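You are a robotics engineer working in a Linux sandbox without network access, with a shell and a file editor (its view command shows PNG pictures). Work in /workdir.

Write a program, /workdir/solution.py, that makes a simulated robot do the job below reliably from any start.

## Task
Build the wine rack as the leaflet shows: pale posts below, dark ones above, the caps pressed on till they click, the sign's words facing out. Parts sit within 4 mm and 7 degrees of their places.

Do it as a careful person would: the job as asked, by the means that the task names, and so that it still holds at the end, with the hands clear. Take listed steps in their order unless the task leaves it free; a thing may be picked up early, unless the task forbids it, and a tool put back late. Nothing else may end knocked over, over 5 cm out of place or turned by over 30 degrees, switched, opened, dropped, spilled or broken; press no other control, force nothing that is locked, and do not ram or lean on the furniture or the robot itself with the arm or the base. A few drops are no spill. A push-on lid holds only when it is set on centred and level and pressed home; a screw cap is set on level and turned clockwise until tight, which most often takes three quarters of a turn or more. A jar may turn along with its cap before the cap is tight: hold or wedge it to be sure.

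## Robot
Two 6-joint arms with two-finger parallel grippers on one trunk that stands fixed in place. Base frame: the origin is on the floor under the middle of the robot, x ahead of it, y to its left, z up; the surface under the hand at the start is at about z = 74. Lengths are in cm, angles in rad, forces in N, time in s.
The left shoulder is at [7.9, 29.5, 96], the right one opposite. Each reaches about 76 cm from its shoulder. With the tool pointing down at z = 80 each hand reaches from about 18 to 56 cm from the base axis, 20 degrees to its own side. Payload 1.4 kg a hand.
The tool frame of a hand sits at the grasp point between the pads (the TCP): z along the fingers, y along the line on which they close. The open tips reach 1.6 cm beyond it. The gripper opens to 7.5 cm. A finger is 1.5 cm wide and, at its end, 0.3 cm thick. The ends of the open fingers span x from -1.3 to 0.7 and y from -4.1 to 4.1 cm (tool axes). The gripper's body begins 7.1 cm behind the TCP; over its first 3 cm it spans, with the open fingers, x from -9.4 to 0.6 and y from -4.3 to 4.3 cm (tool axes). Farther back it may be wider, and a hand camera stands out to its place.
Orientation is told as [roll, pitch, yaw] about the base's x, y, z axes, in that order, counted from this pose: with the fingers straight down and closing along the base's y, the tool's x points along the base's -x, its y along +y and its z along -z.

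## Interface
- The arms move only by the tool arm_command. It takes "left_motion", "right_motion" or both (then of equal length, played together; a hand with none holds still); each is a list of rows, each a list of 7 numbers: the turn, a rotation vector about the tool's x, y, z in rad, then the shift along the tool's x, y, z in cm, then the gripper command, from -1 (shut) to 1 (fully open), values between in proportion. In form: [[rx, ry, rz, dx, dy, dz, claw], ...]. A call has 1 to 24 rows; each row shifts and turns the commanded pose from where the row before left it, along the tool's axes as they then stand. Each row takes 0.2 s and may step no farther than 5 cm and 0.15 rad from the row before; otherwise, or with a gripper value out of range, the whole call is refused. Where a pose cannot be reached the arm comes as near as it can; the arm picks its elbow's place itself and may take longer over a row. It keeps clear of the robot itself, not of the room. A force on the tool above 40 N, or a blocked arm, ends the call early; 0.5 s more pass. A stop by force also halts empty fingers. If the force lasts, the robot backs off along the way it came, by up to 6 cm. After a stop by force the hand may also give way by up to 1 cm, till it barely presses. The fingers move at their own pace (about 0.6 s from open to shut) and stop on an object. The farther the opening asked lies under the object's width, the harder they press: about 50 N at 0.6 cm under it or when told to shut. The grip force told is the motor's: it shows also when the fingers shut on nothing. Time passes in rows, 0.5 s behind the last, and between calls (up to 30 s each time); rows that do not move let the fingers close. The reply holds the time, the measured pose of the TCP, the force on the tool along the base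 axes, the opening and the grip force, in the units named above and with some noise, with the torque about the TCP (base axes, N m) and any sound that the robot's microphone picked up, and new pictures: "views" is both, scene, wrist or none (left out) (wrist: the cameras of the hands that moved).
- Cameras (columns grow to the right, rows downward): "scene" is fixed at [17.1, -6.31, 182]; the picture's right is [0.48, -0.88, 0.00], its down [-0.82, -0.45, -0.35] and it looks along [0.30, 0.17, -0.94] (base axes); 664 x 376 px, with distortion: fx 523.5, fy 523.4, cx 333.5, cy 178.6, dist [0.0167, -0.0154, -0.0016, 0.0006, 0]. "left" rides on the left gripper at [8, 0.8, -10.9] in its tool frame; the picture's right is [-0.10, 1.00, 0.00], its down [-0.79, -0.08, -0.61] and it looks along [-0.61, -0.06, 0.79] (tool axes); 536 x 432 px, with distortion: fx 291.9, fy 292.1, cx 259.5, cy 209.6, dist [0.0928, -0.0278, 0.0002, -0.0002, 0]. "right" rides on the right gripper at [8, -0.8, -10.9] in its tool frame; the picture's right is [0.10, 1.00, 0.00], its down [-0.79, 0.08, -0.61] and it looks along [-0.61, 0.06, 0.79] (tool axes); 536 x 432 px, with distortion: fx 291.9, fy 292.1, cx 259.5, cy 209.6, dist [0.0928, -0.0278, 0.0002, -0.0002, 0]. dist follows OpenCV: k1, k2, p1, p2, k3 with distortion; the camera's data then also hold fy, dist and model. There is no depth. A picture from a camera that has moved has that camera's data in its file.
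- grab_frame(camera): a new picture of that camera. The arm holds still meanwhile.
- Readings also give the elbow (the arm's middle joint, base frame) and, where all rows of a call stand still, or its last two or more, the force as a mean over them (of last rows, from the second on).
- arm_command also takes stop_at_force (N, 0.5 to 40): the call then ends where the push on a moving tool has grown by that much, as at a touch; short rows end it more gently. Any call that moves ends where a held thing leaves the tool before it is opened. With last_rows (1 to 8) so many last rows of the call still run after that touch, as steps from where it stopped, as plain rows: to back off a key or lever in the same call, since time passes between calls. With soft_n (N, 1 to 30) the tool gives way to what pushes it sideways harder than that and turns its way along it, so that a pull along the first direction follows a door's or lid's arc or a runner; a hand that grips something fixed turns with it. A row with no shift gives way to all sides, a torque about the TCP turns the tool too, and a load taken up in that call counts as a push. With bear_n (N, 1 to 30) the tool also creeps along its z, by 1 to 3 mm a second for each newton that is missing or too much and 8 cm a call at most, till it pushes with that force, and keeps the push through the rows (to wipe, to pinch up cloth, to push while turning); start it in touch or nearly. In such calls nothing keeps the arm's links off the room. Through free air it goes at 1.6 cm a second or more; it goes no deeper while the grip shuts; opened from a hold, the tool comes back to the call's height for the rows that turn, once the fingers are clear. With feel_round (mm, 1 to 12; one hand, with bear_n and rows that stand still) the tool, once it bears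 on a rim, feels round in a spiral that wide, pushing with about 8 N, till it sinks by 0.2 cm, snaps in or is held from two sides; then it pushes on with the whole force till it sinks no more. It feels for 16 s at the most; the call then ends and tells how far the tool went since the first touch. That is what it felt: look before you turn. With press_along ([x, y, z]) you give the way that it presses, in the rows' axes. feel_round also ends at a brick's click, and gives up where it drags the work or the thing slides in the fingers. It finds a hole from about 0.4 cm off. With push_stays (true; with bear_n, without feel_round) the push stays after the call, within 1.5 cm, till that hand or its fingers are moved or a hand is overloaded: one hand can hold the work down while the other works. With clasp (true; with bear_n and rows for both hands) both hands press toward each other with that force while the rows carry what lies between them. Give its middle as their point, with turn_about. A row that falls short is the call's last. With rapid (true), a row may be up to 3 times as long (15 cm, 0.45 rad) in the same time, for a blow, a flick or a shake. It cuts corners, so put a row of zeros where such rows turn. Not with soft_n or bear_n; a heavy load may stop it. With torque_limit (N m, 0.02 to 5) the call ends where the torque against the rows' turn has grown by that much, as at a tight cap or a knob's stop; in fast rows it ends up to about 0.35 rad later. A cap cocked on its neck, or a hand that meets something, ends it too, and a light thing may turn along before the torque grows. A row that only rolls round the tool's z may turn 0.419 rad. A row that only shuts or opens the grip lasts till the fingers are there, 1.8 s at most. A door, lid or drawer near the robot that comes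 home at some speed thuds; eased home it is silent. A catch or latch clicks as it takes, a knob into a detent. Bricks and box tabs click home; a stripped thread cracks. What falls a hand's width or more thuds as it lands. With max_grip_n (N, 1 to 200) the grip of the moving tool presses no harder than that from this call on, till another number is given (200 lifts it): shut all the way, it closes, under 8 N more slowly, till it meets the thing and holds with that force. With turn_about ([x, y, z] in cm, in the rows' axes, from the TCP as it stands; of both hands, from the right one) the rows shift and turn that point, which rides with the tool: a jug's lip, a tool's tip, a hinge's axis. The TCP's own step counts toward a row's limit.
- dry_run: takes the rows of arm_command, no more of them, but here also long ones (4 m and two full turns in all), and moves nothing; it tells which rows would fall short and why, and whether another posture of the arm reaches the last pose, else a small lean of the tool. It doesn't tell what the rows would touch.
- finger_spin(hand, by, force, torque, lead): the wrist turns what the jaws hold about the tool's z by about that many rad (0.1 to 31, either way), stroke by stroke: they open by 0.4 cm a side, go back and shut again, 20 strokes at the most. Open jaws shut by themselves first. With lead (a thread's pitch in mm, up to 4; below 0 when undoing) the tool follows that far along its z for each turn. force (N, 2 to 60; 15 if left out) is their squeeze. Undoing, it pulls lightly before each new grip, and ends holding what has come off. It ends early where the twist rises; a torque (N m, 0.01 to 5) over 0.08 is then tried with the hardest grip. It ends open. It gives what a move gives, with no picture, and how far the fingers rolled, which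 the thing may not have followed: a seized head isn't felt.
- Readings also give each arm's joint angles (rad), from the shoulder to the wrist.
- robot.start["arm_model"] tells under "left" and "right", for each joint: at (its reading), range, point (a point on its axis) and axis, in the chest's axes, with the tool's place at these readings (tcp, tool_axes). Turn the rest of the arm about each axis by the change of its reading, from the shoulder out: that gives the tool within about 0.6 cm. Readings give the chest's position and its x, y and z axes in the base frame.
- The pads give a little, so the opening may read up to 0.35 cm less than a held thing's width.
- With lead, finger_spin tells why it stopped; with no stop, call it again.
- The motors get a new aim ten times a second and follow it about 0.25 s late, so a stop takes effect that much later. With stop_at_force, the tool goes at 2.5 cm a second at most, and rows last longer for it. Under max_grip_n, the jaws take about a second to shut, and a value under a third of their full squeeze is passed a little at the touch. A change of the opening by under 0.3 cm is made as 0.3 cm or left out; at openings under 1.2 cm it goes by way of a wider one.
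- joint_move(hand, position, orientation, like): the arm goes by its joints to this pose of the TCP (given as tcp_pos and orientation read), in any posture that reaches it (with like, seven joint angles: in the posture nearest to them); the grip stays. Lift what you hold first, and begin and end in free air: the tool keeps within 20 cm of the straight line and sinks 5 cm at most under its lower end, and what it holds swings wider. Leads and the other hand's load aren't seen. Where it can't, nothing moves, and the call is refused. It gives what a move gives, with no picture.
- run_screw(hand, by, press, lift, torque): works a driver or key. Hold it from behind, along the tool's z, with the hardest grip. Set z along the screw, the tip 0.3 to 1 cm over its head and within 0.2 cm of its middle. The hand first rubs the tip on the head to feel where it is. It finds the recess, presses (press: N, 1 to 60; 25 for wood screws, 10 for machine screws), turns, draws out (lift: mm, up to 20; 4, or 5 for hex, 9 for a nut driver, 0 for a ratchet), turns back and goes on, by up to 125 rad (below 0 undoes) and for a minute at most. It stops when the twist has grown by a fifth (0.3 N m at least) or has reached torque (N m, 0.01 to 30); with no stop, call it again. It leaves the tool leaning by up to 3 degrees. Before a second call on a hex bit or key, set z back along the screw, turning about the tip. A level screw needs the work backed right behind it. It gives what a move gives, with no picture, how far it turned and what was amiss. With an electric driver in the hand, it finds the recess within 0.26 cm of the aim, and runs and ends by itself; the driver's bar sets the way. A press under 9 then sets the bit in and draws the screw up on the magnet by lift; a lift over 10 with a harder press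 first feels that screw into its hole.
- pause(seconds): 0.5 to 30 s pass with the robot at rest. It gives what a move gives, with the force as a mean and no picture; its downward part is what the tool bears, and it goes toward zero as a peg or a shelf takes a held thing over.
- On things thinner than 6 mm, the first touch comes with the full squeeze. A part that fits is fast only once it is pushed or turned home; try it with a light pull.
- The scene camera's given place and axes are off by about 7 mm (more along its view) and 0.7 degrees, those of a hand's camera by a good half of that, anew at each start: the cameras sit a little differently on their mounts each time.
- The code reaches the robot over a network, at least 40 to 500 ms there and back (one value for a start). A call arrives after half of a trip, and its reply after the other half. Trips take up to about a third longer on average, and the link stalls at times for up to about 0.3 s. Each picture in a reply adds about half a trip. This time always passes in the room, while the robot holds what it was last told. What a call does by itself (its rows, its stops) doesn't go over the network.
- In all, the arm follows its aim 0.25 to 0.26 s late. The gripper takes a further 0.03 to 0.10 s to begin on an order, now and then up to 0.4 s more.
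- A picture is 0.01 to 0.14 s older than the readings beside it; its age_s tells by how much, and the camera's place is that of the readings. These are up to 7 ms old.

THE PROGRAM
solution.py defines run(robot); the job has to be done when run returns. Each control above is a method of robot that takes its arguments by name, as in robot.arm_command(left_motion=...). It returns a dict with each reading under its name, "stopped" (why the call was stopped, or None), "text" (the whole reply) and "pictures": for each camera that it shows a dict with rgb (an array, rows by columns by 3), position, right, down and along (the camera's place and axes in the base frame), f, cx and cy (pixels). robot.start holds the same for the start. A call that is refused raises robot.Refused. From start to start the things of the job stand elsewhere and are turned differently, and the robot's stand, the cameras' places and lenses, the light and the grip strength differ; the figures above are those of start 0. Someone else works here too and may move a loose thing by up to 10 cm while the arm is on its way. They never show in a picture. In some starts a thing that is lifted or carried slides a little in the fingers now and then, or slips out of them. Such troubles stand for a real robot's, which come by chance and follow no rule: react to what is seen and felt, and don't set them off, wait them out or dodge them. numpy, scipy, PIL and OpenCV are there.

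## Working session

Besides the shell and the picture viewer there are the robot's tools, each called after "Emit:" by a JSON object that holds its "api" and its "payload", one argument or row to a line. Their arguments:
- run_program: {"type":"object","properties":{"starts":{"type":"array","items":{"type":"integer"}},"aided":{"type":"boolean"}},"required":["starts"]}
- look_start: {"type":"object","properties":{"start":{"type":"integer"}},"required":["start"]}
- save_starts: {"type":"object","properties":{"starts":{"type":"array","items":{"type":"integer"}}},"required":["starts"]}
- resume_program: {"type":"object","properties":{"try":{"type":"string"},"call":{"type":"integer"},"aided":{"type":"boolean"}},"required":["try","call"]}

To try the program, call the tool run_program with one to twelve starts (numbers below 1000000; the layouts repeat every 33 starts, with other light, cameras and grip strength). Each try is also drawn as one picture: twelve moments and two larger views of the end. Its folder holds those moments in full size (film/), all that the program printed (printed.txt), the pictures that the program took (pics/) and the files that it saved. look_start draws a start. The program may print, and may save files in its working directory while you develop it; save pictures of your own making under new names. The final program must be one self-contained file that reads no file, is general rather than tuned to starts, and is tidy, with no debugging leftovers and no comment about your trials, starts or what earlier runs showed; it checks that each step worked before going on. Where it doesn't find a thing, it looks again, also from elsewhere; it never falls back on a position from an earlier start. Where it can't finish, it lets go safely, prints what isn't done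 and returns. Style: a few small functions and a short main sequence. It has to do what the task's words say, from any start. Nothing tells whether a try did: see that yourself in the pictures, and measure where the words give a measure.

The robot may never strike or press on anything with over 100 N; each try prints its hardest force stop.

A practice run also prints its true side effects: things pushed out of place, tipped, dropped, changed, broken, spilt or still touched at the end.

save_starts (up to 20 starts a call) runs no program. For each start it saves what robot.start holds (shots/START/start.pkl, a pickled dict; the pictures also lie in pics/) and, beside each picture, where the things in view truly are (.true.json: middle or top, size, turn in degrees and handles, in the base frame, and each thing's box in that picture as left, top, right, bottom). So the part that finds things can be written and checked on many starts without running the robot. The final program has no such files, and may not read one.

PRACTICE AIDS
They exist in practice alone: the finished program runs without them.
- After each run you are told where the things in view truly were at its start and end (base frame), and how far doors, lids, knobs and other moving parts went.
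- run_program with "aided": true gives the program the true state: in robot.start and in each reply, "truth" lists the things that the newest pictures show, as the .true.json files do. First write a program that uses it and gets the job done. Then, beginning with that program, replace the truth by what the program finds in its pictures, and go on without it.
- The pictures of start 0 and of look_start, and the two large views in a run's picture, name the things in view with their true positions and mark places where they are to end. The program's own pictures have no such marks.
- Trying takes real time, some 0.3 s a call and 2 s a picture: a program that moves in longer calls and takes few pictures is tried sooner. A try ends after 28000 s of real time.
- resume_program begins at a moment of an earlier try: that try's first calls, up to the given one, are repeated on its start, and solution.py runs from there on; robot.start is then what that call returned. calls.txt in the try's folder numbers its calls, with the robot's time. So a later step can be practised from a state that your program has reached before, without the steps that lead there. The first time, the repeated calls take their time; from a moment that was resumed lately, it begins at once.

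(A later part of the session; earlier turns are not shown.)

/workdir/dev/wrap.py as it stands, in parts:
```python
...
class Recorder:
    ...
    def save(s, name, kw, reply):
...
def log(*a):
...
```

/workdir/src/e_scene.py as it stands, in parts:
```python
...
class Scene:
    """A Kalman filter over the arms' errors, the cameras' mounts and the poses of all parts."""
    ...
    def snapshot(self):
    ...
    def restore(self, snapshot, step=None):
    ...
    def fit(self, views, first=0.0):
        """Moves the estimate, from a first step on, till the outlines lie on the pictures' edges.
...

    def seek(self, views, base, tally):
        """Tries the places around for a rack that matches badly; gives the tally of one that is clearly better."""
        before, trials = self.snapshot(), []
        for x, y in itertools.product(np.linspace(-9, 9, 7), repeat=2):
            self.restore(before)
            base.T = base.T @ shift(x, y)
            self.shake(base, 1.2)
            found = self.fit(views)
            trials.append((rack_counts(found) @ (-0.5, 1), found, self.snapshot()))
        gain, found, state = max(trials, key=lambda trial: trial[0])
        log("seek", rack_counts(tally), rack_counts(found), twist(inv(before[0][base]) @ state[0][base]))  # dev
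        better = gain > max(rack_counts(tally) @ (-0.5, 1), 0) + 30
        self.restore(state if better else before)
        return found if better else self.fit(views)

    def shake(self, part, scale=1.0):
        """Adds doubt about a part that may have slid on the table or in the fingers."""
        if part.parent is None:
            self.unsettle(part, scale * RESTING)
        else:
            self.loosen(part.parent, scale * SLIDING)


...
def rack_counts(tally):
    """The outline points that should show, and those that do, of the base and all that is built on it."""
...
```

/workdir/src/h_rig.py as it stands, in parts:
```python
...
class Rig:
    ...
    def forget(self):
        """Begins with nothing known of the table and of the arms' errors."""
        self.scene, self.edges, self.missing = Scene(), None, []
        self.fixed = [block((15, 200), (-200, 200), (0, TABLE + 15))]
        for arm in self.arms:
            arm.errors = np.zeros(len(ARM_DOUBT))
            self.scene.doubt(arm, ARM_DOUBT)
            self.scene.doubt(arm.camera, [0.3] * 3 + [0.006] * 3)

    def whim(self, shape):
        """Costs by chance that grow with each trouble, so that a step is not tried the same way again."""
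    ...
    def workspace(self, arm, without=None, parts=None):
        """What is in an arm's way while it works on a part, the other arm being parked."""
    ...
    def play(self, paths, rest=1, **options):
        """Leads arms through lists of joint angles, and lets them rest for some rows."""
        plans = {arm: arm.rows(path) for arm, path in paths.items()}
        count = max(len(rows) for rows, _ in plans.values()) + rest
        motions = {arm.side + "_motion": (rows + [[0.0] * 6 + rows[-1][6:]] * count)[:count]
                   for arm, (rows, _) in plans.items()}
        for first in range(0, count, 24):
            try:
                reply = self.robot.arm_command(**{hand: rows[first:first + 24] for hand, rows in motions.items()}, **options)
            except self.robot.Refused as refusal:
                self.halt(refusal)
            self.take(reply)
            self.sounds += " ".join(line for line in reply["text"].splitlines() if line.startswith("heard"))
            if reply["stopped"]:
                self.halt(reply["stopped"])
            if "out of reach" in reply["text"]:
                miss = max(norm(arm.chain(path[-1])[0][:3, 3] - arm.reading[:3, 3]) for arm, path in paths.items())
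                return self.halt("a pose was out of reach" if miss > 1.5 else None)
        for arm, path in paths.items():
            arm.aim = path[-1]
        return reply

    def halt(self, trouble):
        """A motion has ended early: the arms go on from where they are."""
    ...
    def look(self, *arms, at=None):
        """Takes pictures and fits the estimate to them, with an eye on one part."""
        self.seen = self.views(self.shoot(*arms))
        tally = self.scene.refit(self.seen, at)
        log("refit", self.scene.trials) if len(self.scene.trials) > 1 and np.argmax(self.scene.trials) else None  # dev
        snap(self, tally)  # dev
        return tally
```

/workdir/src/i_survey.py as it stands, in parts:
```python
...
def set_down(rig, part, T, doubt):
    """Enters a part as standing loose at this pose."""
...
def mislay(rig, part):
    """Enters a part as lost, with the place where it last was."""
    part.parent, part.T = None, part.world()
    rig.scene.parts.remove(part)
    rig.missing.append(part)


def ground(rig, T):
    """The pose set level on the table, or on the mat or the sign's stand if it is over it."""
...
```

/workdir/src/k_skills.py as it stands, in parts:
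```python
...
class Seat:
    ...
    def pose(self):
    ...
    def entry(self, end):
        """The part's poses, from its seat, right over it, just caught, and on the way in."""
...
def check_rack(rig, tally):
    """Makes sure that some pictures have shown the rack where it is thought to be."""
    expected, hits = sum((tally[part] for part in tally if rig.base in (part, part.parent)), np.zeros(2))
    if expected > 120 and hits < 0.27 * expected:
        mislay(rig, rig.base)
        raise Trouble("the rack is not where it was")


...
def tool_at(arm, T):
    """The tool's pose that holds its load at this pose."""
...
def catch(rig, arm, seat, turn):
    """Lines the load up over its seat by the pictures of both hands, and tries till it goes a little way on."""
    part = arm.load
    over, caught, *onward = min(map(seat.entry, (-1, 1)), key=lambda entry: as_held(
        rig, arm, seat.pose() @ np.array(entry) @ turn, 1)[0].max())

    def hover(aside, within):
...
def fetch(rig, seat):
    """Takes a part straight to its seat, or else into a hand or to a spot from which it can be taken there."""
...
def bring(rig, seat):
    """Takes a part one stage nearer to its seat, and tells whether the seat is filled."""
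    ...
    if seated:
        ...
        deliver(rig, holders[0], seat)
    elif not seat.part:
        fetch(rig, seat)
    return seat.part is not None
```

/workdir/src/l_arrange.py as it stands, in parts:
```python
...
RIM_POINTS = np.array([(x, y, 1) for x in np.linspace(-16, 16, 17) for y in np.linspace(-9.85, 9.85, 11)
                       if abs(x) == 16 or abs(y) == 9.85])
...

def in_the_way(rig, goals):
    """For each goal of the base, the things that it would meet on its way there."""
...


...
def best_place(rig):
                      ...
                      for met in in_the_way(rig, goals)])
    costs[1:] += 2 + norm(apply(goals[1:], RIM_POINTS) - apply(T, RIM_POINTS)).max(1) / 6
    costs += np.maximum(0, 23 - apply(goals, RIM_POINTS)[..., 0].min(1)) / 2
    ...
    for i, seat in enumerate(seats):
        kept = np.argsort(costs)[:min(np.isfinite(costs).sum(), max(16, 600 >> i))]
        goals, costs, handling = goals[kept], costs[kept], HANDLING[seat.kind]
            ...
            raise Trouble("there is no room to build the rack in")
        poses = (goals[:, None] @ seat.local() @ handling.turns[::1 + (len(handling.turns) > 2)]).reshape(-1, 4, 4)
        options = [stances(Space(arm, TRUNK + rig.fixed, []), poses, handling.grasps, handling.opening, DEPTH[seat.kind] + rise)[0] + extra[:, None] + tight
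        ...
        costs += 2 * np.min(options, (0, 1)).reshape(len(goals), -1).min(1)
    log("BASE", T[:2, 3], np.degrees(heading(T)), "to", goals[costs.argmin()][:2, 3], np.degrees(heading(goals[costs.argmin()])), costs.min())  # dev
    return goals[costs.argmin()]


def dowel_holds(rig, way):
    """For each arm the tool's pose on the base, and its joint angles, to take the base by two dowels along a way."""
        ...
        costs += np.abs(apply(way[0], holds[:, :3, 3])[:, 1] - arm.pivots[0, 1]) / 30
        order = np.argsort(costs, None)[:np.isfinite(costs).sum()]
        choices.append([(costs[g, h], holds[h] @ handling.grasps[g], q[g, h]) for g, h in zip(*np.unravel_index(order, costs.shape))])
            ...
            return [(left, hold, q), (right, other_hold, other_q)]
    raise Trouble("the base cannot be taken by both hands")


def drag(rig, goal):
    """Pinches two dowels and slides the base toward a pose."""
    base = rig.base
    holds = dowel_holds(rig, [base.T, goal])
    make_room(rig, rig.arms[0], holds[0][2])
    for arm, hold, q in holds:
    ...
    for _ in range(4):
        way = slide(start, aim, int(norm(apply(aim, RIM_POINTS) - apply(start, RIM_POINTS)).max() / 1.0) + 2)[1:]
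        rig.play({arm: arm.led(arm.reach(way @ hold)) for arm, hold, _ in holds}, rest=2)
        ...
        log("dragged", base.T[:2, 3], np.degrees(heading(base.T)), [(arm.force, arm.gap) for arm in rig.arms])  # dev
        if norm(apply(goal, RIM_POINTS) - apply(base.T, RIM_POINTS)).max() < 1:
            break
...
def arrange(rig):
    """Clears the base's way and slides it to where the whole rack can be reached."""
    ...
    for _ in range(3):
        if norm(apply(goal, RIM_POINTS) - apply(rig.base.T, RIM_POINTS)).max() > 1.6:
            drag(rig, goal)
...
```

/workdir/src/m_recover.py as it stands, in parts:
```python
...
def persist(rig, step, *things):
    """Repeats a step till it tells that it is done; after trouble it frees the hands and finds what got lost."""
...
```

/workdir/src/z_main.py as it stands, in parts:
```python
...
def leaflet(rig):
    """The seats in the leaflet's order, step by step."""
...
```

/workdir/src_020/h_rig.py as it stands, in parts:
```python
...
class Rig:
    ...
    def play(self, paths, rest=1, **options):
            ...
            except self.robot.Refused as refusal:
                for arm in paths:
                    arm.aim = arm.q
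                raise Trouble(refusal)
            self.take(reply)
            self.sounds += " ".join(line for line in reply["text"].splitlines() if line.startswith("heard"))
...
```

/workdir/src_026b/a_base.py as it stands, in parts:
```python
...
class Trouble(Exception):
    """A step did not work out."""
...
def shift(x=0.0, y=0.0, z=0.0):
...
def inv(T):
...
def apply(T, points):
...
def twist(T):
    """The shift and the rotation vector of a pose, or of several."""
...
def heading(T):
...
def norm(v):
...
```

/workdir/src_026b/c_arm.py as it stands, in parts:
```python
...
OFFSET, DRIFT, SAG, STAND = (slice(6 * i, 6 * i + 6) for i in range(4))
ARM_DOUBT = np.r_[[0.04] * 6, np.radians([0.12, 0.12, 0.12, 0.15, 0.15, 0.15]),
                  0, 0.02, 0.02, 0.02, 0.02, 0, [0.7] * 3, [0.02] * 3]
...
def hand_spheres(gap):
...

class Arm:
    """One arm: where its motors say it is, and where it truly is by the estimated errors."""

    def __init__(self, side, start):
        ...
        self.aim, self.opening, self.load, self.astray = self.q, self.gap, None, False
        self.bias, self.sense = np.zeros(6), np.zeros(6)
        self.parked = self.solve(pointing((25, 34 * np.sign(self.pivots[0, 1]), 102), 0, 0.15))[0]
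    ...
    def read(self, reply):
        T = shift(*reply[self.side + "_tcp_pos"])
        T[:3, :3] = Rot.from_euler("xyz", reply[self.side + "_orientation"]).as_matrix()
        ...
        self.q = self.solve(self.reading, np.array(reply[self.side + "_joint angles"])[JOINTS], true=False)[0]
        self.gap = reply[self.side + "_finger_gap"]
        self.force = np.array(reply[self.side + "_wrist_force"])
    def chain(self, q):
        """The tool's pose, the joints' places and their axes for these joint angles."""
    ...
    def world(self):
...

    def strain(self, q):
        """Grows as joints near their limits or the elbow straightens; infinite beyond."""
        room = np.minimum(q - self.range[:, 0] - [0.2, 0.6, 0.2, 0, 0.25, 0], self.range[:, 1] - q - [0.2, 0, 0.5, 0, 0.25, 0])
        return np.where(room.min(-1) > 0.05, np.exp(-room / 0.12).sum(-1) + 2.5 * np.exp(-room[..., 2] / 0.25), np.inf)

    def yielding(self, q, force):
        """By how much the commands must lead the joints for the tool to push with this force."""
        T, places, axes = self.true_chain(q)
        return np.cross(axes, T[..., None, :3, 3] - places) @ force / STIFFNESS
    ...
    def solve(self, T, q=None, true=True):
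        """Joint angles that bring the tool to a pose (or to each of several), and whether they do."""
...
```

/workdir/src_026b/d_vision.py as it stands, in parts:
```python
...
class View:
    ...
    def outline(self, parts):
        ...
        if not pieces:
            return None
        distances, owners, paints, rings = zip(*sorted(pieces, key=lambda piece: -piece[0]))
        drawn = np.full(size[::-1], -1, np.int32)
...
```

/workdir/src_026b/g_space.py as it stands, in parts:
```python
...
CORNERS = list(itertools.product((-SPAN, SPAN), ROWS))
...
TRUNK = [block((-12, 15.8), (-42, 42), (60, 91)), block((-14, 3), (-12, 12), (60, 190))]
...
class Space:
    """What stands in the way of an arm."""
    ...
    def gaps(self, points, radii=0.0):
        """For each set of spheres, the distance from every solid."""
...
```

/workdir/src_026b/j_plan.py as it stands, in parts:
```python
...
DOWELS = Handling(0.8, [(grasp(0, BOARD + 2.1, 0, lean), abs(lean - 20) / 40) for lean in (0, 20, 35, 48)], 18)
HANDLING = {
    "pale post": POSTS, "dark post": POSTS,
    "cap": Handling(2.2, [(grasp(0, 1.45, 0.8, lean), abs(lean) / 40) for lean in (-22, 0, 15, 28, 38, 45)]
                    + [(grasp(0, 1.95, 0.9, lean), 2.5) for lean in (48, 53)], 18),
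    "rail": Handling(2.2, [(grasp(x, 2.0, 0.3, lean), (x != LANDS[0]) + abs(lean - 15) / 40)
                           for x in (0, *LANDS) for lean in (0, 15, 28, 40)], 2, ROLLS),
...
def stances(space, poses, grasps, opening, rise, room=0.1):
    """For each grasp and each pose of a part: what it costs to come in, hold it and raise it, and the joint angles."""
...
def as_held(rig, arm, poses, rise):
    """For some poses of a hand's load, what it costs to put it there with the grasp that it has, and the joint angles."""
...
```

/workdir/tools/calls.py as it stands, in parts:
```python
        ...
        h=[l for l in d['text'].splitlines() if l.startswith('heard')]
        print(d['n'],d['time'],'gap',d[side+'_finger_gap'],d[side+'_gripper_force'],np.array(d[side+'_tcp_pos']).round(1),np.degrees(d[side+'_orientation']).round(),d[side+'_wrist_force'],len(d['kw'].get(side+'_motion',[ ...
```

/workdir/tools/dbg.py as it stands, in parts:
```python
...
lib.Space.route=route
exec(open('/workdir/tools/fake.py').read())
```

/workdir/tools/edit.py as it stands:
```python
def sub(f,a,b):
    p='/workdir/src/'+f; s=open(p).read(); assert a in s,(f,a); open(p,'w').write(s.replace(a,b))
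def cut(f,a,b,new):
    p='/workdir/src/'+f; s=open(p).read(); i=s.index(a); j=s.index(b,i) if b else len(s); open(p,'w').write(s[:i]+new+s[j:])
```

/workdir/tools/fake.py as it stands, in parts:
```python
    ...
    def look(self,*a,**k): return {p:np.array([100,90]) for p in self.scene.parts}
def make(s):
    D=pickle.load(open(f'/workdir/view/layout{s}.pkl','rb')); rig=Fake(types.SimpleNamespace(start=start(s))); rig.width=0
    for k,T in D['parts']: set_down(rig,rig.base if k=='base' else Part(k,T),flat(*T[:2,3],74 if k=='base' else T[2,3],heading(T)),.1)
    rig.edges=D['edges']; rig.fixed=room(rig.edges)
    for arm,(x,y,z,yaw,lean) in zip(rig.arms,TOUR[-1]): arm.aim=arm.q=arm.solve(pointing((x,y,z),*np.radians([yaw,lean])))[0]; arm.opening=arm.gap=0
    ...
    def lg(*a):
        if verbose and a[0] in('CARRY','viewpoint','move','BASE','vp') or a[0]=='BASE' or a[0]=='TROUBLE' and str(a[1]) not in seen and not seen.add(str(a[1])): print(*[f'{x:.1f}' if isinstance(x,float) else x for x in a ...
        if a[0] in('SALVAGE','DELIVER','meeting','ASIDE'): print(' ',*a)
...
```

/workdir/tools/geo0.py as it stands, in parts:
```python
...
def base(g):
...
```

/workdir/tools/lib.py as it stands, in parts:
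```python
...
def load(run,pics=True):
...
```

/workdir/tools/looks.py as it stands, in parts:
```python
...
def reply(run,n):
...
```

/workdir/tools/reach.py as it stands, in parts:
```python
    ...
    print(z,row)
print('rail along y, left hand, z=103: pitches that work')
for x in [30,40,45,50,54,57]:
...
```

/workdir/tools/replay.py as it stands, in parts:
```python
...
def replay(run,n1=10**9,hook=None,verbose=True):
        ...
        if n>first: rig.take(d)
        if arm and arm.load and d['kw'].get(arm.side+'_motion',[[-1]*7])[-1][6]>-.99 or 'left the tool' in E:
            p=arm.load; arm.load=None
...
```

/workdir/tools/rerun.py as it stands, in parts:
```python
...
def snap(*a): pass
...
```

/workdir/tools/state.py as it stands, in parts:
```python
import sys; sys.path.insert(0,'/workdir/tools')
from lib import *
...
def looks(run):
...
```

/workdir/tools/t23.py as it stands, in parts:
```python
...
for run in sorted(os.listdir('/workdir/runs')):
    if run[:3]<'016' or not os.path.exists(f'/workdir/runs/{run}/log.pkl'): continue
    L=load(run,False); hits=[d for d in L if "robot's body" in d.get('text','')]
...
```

```bash
cd /workdir && kill -- -$(cat /tmp/bash_jobs.1000/74b3fff27832/pid) 2>/dev/null; cat > /tmp/e4.py <<'EOF'
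import sys; sys.path.insert(0,'/workdir/tools')
from edit import *
cut('e_scene.py','    def seek(self','    def shake(','''    def seek(self, views, base, tally):
        """Tries the places around for a rack that matches badly, and takes one that is clearly better."""
        before = self.snapshot()
        best = max(rack_counts(tally) @ (-0.5, 1), 0) + 30, tally, before
        for x, y in sorted(itertools.product(np.linspace(-9, 9, 7), repeat=2), key=norm):
            self.restore(before)
            base.T = base.T @ shift(x, y)
            self.shake(base, 1.2)
            tally = self.fit([copy.copy(view) for view in views])
            best = max(best, (rack_counts(tally) @ (-0.5, 1), tally, self.snapshot()), key=lambda trial: trial[0])
            if rack_counts(best[1]) @ (-0.7, 1) > 0:
                break
        self.restore(best[2])
        log("SEEK", rack_counts(best[1]), twist(inv(before[0][base]) @ base.T))  # dev
        return best[1]

''')
sub('h_rig.py','''        snap(self, tally)  # dev
''','''        (expected, hits), place = rack_counts(tally), self.base.T[:3, 3]
        if expected > 150 and hits < 0.55 * expected and self.base not in self.missing:
            tally = self.scene.seek(self.seen, self.base, tally)
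        snap(self, tally)  # dev
        if norm(self.base.T[:3, 3] - place) > 1.2:
            self.arranged = False
            raise Trouble("the rack has been moved")
''')
sub('h_rig.py','self.scene, self.edges, self.missing = Scene(), None, []','self.scene, self.edges, self.missing, self.arranged = Scene(), None, [], False')
cut('k_skills.py','    expected, hits = sum((tally[part] for part in tally if rig.base in','    if expected > 120','''    expected, hits = rack_counts(tally)
''')
sub('i_survey.py','''    part.parent, part.T = None, part.world()
    rig.scene.parts.remove(part)
''','''    part.parent, part.T = None, part.world()
    rig.arranged &= part is not rig.base
    rig.scene.parts.remove(part)
''')
sub('l_arrange.py','''            drag(rig, goal)
    return True
''','''            drag(rig, goal)
    rig.arranged = True
    return True
''')
sub('k_skills.py','''    elif not seat.part:
        fetch(rig, seat)
''','''    elif not rig.arranged and not rig.base.under:
        arrange(rig)
    elif not seat.part:
        fetch(rig, seat)
''')
# the robot guards its trunk by the commanded pose
cut('c_arm.py','    def strain(self, q):','    def yielding','''    def strain(self, q):
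        """Grows as joints near their limits or the elbow straightens; infinite beyond, and where the robot guards its trunk."""
        room = np.minimum(q - self.range[:, 0] - [0.2, 0.6, 0.2, 0, 0.25, 0], self.range[:, 1] - q - [0.2, 0, 0.5, 0, 0.25, 0])
        gap = Space(self, TRUNK[:1], []).gaps(apply(self.chain(q)[0], BULKY[:, :3]), BULKY[:, 3])[..., 0]
        allowed = (room.min(-1) > 0.05) & (gap > self.guard)
        return np.where(allowed, np.exp(-room / 0.12).sum(-1) + 2.5 * np.exp(-room[..., 2] / 0.25), np.inf)

''')
sub('c_arm.py','''class Arm:
''','''BULKY = hand_spheres(4.0)[hand_spheres(4.0)[:, 3] > 1.2]


class Arm:
''')
sub('c_arm.py','self.bias, self.sense = np.zeros(6), np.zeros(6)','self.bias, self.sense, self.guard = np.zeros(6), np.zeros(6), 0.8')
sub('h_rig.py','''                return self.halt("a pose was out of reach" if miss > 1.5 else None)
''','''                for arm in paths:
                    arm.guard += 0.7 * (miss > 1.5 and "robot's body" in reply["text"])
                return self.halt("a pose was out of reach" if miss > 1.5 else None)
''')
EOF
python3 /tmp/e4.py && python3 - <<'EOF'
s=open('/workdir/tools/fake.py').read()
s=s.replace("    rig.edges=D['edges']","""    if os.environ.get('ERR'):
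        rng=np.random.default_rng(s+100*int(os.environ['ERR']))
        for a in rig.arms: a.errors[OFFSET]=rng.normal(0,1,6)*ERRS; a.errors[SAG]=rng.normal(0,.01,6)*(ARM_DOUBT[SAG]>0)
    rig.edges=D['edges']""").replace("def make(s):","ERRS=np.array([.01,.02,.025,.03,.03,.03])\ndef make(s):")
open('/workdir/tools/fake.py','w').write(s)
EOF
cat > tools/t25.py <<'EOF'
from state import *
E=[]
for run in sorted(os.listdir('/workdir/runs')):
    if run[:3] in('025','026','027','028'):
        *_,last=looks(run); E+=[a[0] for a in last[2]]
E=np.array(E); np.set_printoptions(precision=3)
for n,s in(('offset',OFFSET),('sag',SAG),('stand',STAND)): print(n,E[:,s].mean(0),E[:,s].std(0))
np.save('/workdir/view/errors.npy',E)
EOF
cd tools; python3 t25.py
```

```text
offset [-0.015  0.006  0.     0.008 -0.004 -0.002] [0.023 0.006 0.011 0.038 0.024 0.033]
sag [ 0.     0.008 -0.005  0.01   0.012  0.   ] [0.    0.002 0.007 0.004 0.002 0.   ]
stand [-0.069  0.244 -0.025 -0.001 -0.015 -0.011] [0.565 0.409 0.221 0.003 0.005 0.024]
```

```bash
cd /workdir/tools && python3 - <<'EOF'
s=open('/workdir/tools/fake.py').read()
a=s.index("        for a in rig.arms: a.errors[OFFSET]"); b=s.index("\n",a)
s=s[:a]+"        E=np.load('/workdir/view/errors.npy')\n        for i,a in enumerate(rig.arms): a.errors=E[2*rng.integers(len(E)//2)+i].copy()"+s[b:]
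s=s.replace("if verbose and a[0] in('CARRY','viewpoint','move','BASE','vp') or a[0]=='BASE' or","if verbose and a[0] in('CARRY','viewpoint','move','BASE','vp') or")
open('/workdir/tools/fake.py','w').write(s)
EOF
export OMP_NUM_THREADS=1 ERR=1; (python3 fake.py $(seq 0 2 32) > /tmp/a.txt 2>&1 & python3 fake.py $(seq 1 2 31) > /tmp/b.txt 2>&1; wait)
```

```text
Still running in the background as job /tmp/bash_jobs.1000/7848fc5332c9 (pid 9978).
```

```bash
cat /tmp/a.txt /tmp/b.txt | awk '{m=0; for(i=4;i<=NF;i++) if($i ~ /^[scrpd][LR][0-9]+$/){v=substr($i,3)+0; if(v>m){m=v;w=$i}} if($2=="ok") printf "%s:%s/%s ",$1,$3,w; else print "\n" substr($0,1,200)}'
```

```text
0:20/rL5 2:21/rR6 4:20/rL6 6:19/rL5 8:19/rL6 10:22/rL6 12:20/rL7 14:20/rL6 16:20/rL6 18:20/rL5 20:20/rL6 22:19/sR5 24:19/rL8 26:21/rL8 28:21/cR7 30:20/rR5 32:19/rL6 1:21/rL6 3:19/rL6 5:21/cL6 7:21/rL6 9:19/rL7 11:22/rR5 
TROUBLE the base cannot be taken by both hands
13:20/cR8 15:19/cL6 17:20/rL5 19:19/rL6 21:20/rL5 23:21/rL6 25:19/rL6 27:19/rL6 29:19/rL5 31:20/sR6 
```

```bash
cd /workdir/tools && cat > t26.py <<'EOF'
from fake import *
lib.FRICTION*=0; lib.STIFFNESS*=1e6
lib.log=lambda *a: print(*a) if a[0] in('BASE','TROUBLE','CARRY') else None
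rig=make(13); rig.steps=leaflet(rig)
d0=lib.dowel_holds
def dh(rig,way):
    holds = np.array([shift(*corner) @ turn for corner in CORNERS for turn in DOWELS.turns])
    print(way[0][:2,3],way[1][:2,3],[apply(way[0],(*c,0))[:2].round() for c in CORNERS])
    for arm in rig.arms:
        a=stances(rig.workspace(arm), way[0] @ holds, DOWELS.grasps, DOWELS.opening, 1)[0]; b=stances(rig.workspace(arm,rig.base), way[1] @ holds, DOWELS.grasps, DOWELS.opening, 1)[0]
        print(arm.side,*[x.reshape(4,4,-1).min((0,2)) for x in(a,b,a+b)])
    return d0(rig,way)
lib.dowel_holds=dh
persist(rig,arrange)
EOF
ERR=1 python3 t26.py
```

```text
BASE [37.   12.73] 159.36577962782553 to [34.  6.] -175.6342203721745 37.367158333635174
[37.   12.73] [34.  6.] [array([52., 12.]), array([48.,  1.]), array([26., 22.]), array([21., 11.])]
left [1.85 1.86 4.77  inf] [0.15 0.13  inf  inf] [2.14 2.15  inf  inf]
right [1.82 1.76 1.82 1.99] [0.11 0.14  inf 1.08] [1.94 1.96  inf  inf]
TROUBLE the base cannot be taken by both hands
BASE [37.   12.73] 159.36577962782553 to [34.  6.] -175.6342203721745 37.36715086021409
[37.   12.73] [34.  6.] [array([52., 12.]), array([48.,  1.]), array([26., 22.]), array([21., 11.])]
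left [1.85 1.86 4.77  inf] [0.15 0.13  inf  inf] [2.14 2.15  inf  inf]
right [1.82 1.76 1.82 1.99] [0.11 0.14  inf 1.08] [1.94 1.96  inf  inf]
TROUBLE the base cannot be taken by both hands
BASE [37.   12.73] 159.36577962782553 to [34.  6.] -175.6342203721745 38.019609982423084
[37.   12.73] [34.  6.] [array([52., 12.]), array([48.,  1.]), array([26., 22.]), array([21., 11.])]
left [1.85 1.86 4.77  inf] [0.15 0.13  inf  inf] [2.14 2.15  inf  inf]
right [1.82 1.76 1.82 1.99] [0.11 0.14  inf 1.08] [1.94 1.96  inf  inf]
TROUBLE the base cannot be taken by both hands
BASE [37.   12.73] 159.36577962782553 to [36.  6.] -160.6342203721745 39.272360315148994
[37.   12.73] [36.  6.] [array([52., 12.]), array([48.,  1.]), array([26., 22.]), array([21., 11.])]
left [1.85 1.86 4.77  inf] [0.15 0.13  inf 0.16] [2.14 2.13  inf  inf]
right [1.82 1.76 1.82 1.99] [0.12 0.11 0.45 0.35] [1.98 1.9  2.27  inf]
```

```bash
cd /workdir && cat > /tmp/e5.py <<'EOF'
import sys; sys.path.insert(0,'/workdir/tools')
from edit import *
sub('l_arrange.py','''def in_the_way(rig, goals):''','''def travel(start, end):
    """How far the base's rim moves from one pose to another."""
    return norm(apply(end, RIM_POINTS) - apply(start, RIM_POINTS)).max(-1)


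def in_the_way(rig, goals):''')
sub('l_arrange.py','2 + norm(apply(goals[1:], RIM_POINTS) - apply(T, RIM_POINTS)).max(1) / 6','2 + travel(T, goals[1:]) / 6')
sub('l_arrange.py','int(norm(apply(aim, RIM_POINTS) - apply(start, RIM_POINTS)).max() / 1.0) + 2','int(travel(start, aim)) + 2')
sub('l_arrange.py','if norm(apply(goal, RIM_POINTS) - apply(base.T, RIM_POINTS)).max() < 1:','if travel(base.T, goal) < 1:')
sub('l_arrange.py','if norm(apply(goal, RIM_POINTS) - apply(rig.base.T, RIM_POINTS)).max() > 1.6:','if travel(rig.base.T, goal) > 1.6:')
cut('l_arrange.py','        kept = np.argsort(costs)[:min(np.isfinite','        poses = (goals[:, None]','''        kept = np.r_[0, 1 + np.argsort(costs[1:])[:min(np.isfinite(costs[1:]).sum(), max(30, 600 >> i))]]
        goals, costs, handling = goals[kept], costs[kept], HANDLING[seat.kind]
''')
cut('l_arrange.py','    log("BASE"','def dowel_holds','''    for best in np.argsort(costs)[:np.isfinite(costs).sum()]:
        if best == 0 or dowel_holds(rig, goals[best]):
            log("BASE", T[:2, 3], np.degrees(heading(T)), "to", goals[best][:2, 3], np.degrees(heading(goals[best])), costs[best], costs.min())  # dev
            return goals[best]
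    raise Trouble("there is no room to build the rack in")


''')
cut('l_arrange.py','def dowel_holds','        order = np.argsort','''def dowel_holds(rig, goal):
    """For each arm the tool's pose on the base, and its joint angles, to take the base by two dowels to a pose."""
    handling, choices, met = DOWELS, [], in_the_way(rig, [goal])[0]
    parts = [part for part in rig.scene.parts if part not in met and part.parent is None]
    holds = np.array([shift(*corner) @ turn for corner in CORNERS for turn in handling.turns])
    for arm in rig.arms:
        costs, q = stances(rig.workspace(arm, None, parts), rig.base.T @ holds, handling.grasps, handling.opening, 1)
        costs += stances(rig.workspace(arm, rig.base, parts), goal @ holds, handling.grasps, handling.opening, 1)[0]
        costs += handling.costs[:, None] + np.abs(apply(rig.base.T, holds[:, :3, 3])[:, 1] - arm.pivots[0, 1]) / 30 + rig.whim(costs.shape)
''')
sub('l_arrange.py','''    raise Trouble("the base cannot be taken by both hands")
''','''    return None
''')
sub('l_arrange.py','''    holds = dowel_holds(rig, [base.T, goal])
''','''    holds = dowel_holds(rig, goal)
    if not holds:
        raise Trouble("the base cannot be taken by both hands")
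''')
EOF
python3 /tmp/e5.py && cd tools && export OMP_NUM_THREADS=1 && (ERR=1 python3 fake.py 13 0 1 > /tmp/a.txt 2>&1 & ERR=2 python3 fake.py 13 24 10 > /tmp/b.txt 2>&1; wait; cat /tmp/a.txt /tmp/b.txt)
```

```text
TROUBLE a place is out of the right arm's reach
  DELIVER sign right 1.279801321405836
  ASIDE sign [ 44.8 -37. ] tilt 0.0 [0. 0. 1.]
Traceback (most recent call last):
  File "/workdir/tools/fake.py", line 36, in <module>
    try: rig.steps=leaflet(rig); lib.RESUME=None; prepare(rig); build(rig); r="ok"
                                                                ~~~~~^^^^^
  File "/workdir/src/z_main.py", line 28, in build
    persist(rig, bring, seat)
    ~~~~~~~^^^^^^^^^^^^^^^^^^
  File "/workdir/src/m_recover.py", line 126, in persist
    search(rig)
    ~~~~~~^^^^^
  File "/workdir/src/m_recover.py", line 86, in search
    for point, paint in itertools.islice(Traces(views, part.kind).sightings(rig.edges, rig.base), 2):
                        ~~~~~~~~~~~~~~~~^^^^^^^^^^^^^^^^^^^^^^^^^^^^^^^^^^^^^^^^^^^^^^^^^^^^^^^^^^^^
  File "/workdir/src/f_find.py", line 92, in sightings
    scores = (ndimage.gaussian_filter(scores, (0, 0.5, 0.6, 0.6)) - (z - TABLE) / 300) * possible
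              ~~~~~~~~~~~~~~~~~~~~~~~^^^^^^^^^^^^^^^^^^^^^^^^^^^^
RuntimeError: sequence argument must have length equal to input rank
TROUBLE a place is out of the right arm's reach
  DELIVER sign right 1.2973774776010532
  ASIDE sign [ 51.8 -37. ] tilt 0.0 [0. 0. 1.]
Traceback (most recent call last):
  File "/workdir/tools/fake.py", line 36, in <module>
    try: rig.steps=leaflet(rig); lib.RESUME=None; prepare(rig); build(rig); r="ok"
                                                                ~~~~~^^^^^
  File "/workdir/src/z_main.py", line 28, in build
    persist(rig, bring, seat)
    ~~~~~~~^^^^^^^^^^^^^^^^^^
  File "/workdir/src/m_recover.py", line 126, in persist
    search(rig)
    ~~~~~~^^^^^
  File "/workdir/src/m_recover.py", line 86, in search
    for point, paint in itertools.islice(Traces(views, part.kind).sightings(rig.edges, rig.base), 2):
                        ~~~~~~~~~~~~~~~~^^^^^^^^^^^^^^^^^^^^^^^^^^^^^^^^^^^^^^^^^^^^^^^^^^^^^^^^^^^^
  File "/workdir/src/f_find.py", line 92, in sightings
    scores = (ndimage.gaussian_filter(scores, (0, 0.5, 0.6, 0.6)) - (z - TABLE) / 300) * possible
              ~~~~~~~~~~~~~~~~~~~~~~~^^^^^^^^^^^^^^^^^^^^^^^^^^^^
RuntimeError: sequence argument must have length equal to input rank
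```

```bash
cd /workdir/tools && cat > t26.py <<'EOF'
from fake import *
import traceback
lib.FRICTION*=0; lib.STIFFNESS*=1e6
def lg(*a):
    if a[0] in('BASE','TROUBLE','CARRY'): print(*a)
    if a[0]=='CARRY': rig.width=.6
lib.log=lg
rig=make(13); rig.steps=leaflet(rig); persist(rig,arrange); seat=rig.steps[0][0]
try:
    while not bring(rig,seat): pass
except Trouble: print(traceback.format_exc()[-500:])
arm=rig.arms[1]; print(arm.q,arm.range.T,arm.world()[:3,3])
for e in(-1,1):
    P=seat.pose()@np.array(seat.entry(e)); print(as_held(rig,arm,P,1)[0]); q,ok=arm.solve(tool_at(arm,P),arm.q); print(ok,q[0],arm.strain(q))
EOF
ERR=1 python3 t26.py
```

```text
BASE [37.   12.73] 159.36577962782553 to [36.  6.] -160.6342203721745 37.406009980202306 37.367158333635174
CARRY sign [ 27.26 -19.09  74.4 ] to [33.16 14.07 75.8 ] right grasp 5 way 0 cost 3.7375869018307375 1.4798027830225406
"/workdir/src/k_skills.py", line 151, in hover
    rig.hover(arm, tool_at(arm, T), apply(T, seat.marks()), within)
    ~~~~~~~~~^^^^^^^^^^^^^^^^^^^^^^^^^^^^^^^^^^^^^^^^^^^^^^^^^^^^^^
  File "/workdir/src/h_rig.py", line 128, in hover
    back, q = arm.reach([shift(z=0.5) @ T, T])
              ~~~~~~~~~^^^^^^^^^^^^^^^^^^^^^^^
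  File "/workdir/src/c_arm.py", line 154, in reach
    raise Trouble(f"a place is out of the {self.side} arm's reach")
lib.Trouble: a place is out of the right arm's reach

[1.01 1.16 0.63 1.14 1.72 0.66] [[-2.58 -1.54  0.03 -1.54  0.03 -2.06]
 [ 3.02  2.06  3.05  1.54  3.11  2.06]] [34.6  14.57 82.39]
[ inf  inf  inf 1.53]
[False False False  True] [0.98 1.28 0.46 1.3  1.62 0.64] [1.29 1.27 1.26 0.47]
[0.2  0.46  inf 1.37]
[ True  True  True  True] [1.04 0.97 1.06 0.77 1.84 0.66] [0.1  0.09 0.06 0.31]
```

```bash
cd /workdir && python3 - <<'EOF'
import sys; sys.path.insert(0,'/workdir/tools')
from edit import *
sub('k_skills.py',"@ turn, 1)[0].max())","@ turn, 1)[0].clip(0, 20).sum())")
s=open('/workdir/tools/fake.py').read()
s=s.replace("def make(s):","""def _search(rig):
    for p in list(rig.missing): rig.missing.remove(p); set_down(rig,p,ground(rig,p.T),.1)
lib.search=_search
def make(s):""")
open('/workdir/tools/fake.py','w').write(s)
EOF
cd tools && export OMP_NUM_THREADS=1 && (ERR=1 python3 fake.py 13 0 1 5 > /tmp/a.txt 2>&1 & ERR=2 python3 fake.py 13 24 10 5 > /tmp/b.txt 2>&1; wait; cat /tmp/a.txt /tmp/b.txt)
```

```text
13 ok 19 sR5 rL6 rL3 pL1 pL1 pR2 pR1 rL1 rL1 dL2 dL2 dR1 dR0 rL2 rL2 cL5 cR4 cR3 cR5 48s sim 662s
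0 ok 20 cR2 sR3 rL4 rL5 pR2 pR1 pR1 pR0 rL2 rL2 dR2 dR1 dR1 dR0 rL1 rL3 cL5 cR5 cL3 cR3 55s sim 668s
1 ok 21 cL2 cR2 sR3 rL3 rL6 pR2 pR1 pR1 pR1 rL2 rL2 dR2 dR1 dR1 dR0 rL1 rL2 cL3 cL3 cR4 cR3 61s sim 692s
5 ok 21 sR5 cL6 cL4 rL6 rL6 pL1 pR2 pR2 pR1 rL2 rL2 dL1 dR1 dR1 dR0 rL2 rL1 cL3 cL3 cR3 cR4 64s sim 668s
13 ok 19 sR5 rL6 rL3 pL1 pL2 pR2 pR2 rL1 rL1 dL2 dR2 dR0 dR0 rL2 rL2 cL6 cR3 cR3 cR5 48s sim 653s
24 ok 19 sR5 rL8 rL4 pL1 pR1 pR2 pL1 rL2 rL3 dR1 dR1 dR0 dR0 rL1 rL2 cR6 cR4 cR3 cR4 56s sim 649s
10 ok 22 sL3 rR4 rL6 pL1 pL2 pR2 pR1 rL5 rR1 rL2 dR3 dR2 dR1 dR1 rL3 rR2 rL3 rR2 cL4 cL3 cR3 cR3 66s sim 730s
5 ok 19 sR5 rL6 rL6 pL1 pR2 pR2 pR2 rL2 rL2 dL1 dR1 dR1 dR0 rL2 rL1 cL5 cL3 cR3 cR4 76s sim 630s
```

```bash
cd /workdir && cat > tools/t27.py <<'EOF'
from state import *
for run in sorted(os.listdir('/workdir/runs')):
    if run[:3]<'015' or not os.path.exists(f'/workdir/runs/{run}/log.pkl'): continue
    L=load(run,False); grips=0; g={}
    for i,d in enumerate(L):
        for s in('left','right'):
            if i and d.get(s+'_gripper_force',0)>15 and d[s+'_finger_gap']>.3 and L[i-1].get(s+'_finger_gap',0)>d[s+'_finger_gap']+.5: g[s]=d; grips+=1
        if 'left the tool' in str(d.get('stopped')):
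            s='left' if 'left hand' in d['stopped'] else 'right'; a=g[s]
            print(run[-11:],'grip',grips,'n',d['n'],'w%.1f'%a[s+'_finger_gap'],'dt %.1f'%(d['time']-a['time']),'calls',d['n']-a['n'],np.round(a[s+'_tcp_pos']),np.round(np.subtract(d[s+'_tcp_pos'],a[s+'_tcp_pos'])))
EOF
cd tools; python3 t27.py
```

```text
016_start4 grip 3 n 108 w2.1 dt 21.7 calls 11 [30. 43. 76.] [  1. -26.   6.]
017_start0 grip 23 n 700 w2.2 dt 103.8 calls 48 [48. 55. 76.] [-0. -0.  4.]
020_start0 grip 23 n 609 w2.1 dt 5.4 calls 2 [ 49. -36.  76.] [ 5. 27. 29.]
020_start1 grip 12 n 245 w2.1 dt 3.2 calls 2 [40. 44. 76.] [ 0. -1.  8.]
020_start19 grip 10 n 238 w2.2 dt 3.5 calls 2 [35. 45. 76.] [ 7. -4. 14.]
020_start4 grip 18 n 528 w2.1 dt 4.5 calls 2 [48. 44. 76.] [ 5.  7. 15.]
025_start0 grip 5 n 110 w2.2 dt 1.8 calls 1 [28. 44. 76.] [ 0. -0.  3.]
025_start0 grip 16 n 382 w2.1 dt 5.6 calls 2 [ 61. -20.  80.] [-5.  8. 16.]
025_start4 grip 13 n 325 w2.0 dt 4.1 calls 2 [ 51. -25.  81.] [ 2.  6. 12.]
026_start17 grip 1 n 27 w0.5 dt 4.4 calls 2 [ 23. -26.  79.] [ 7. 13.  2.]
026_start17 grip 6 n 175 w2.1 dt 3.5 calls 2 [ 46. -23.  80.] [-0. 14. 10.]
028_start35 grip 17 n 433 w2.2 dt 1.6 calls 1 [42. 41. 76.] [-0. -0.  3.]
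028_start49 grip 14 n 373 w2.1 dt 1.7 calls 1 [ 65. -29.  76.] [-0. -0.  3.]
028_start49 grip 20 n 504 w2.2 dt 3.4 calls 2 [51. 40. 76.] [-9.  6.  8.]
```

```bash
cd /workdir && python3 tools/build.py dev
```

```text
built 2427 lines
```

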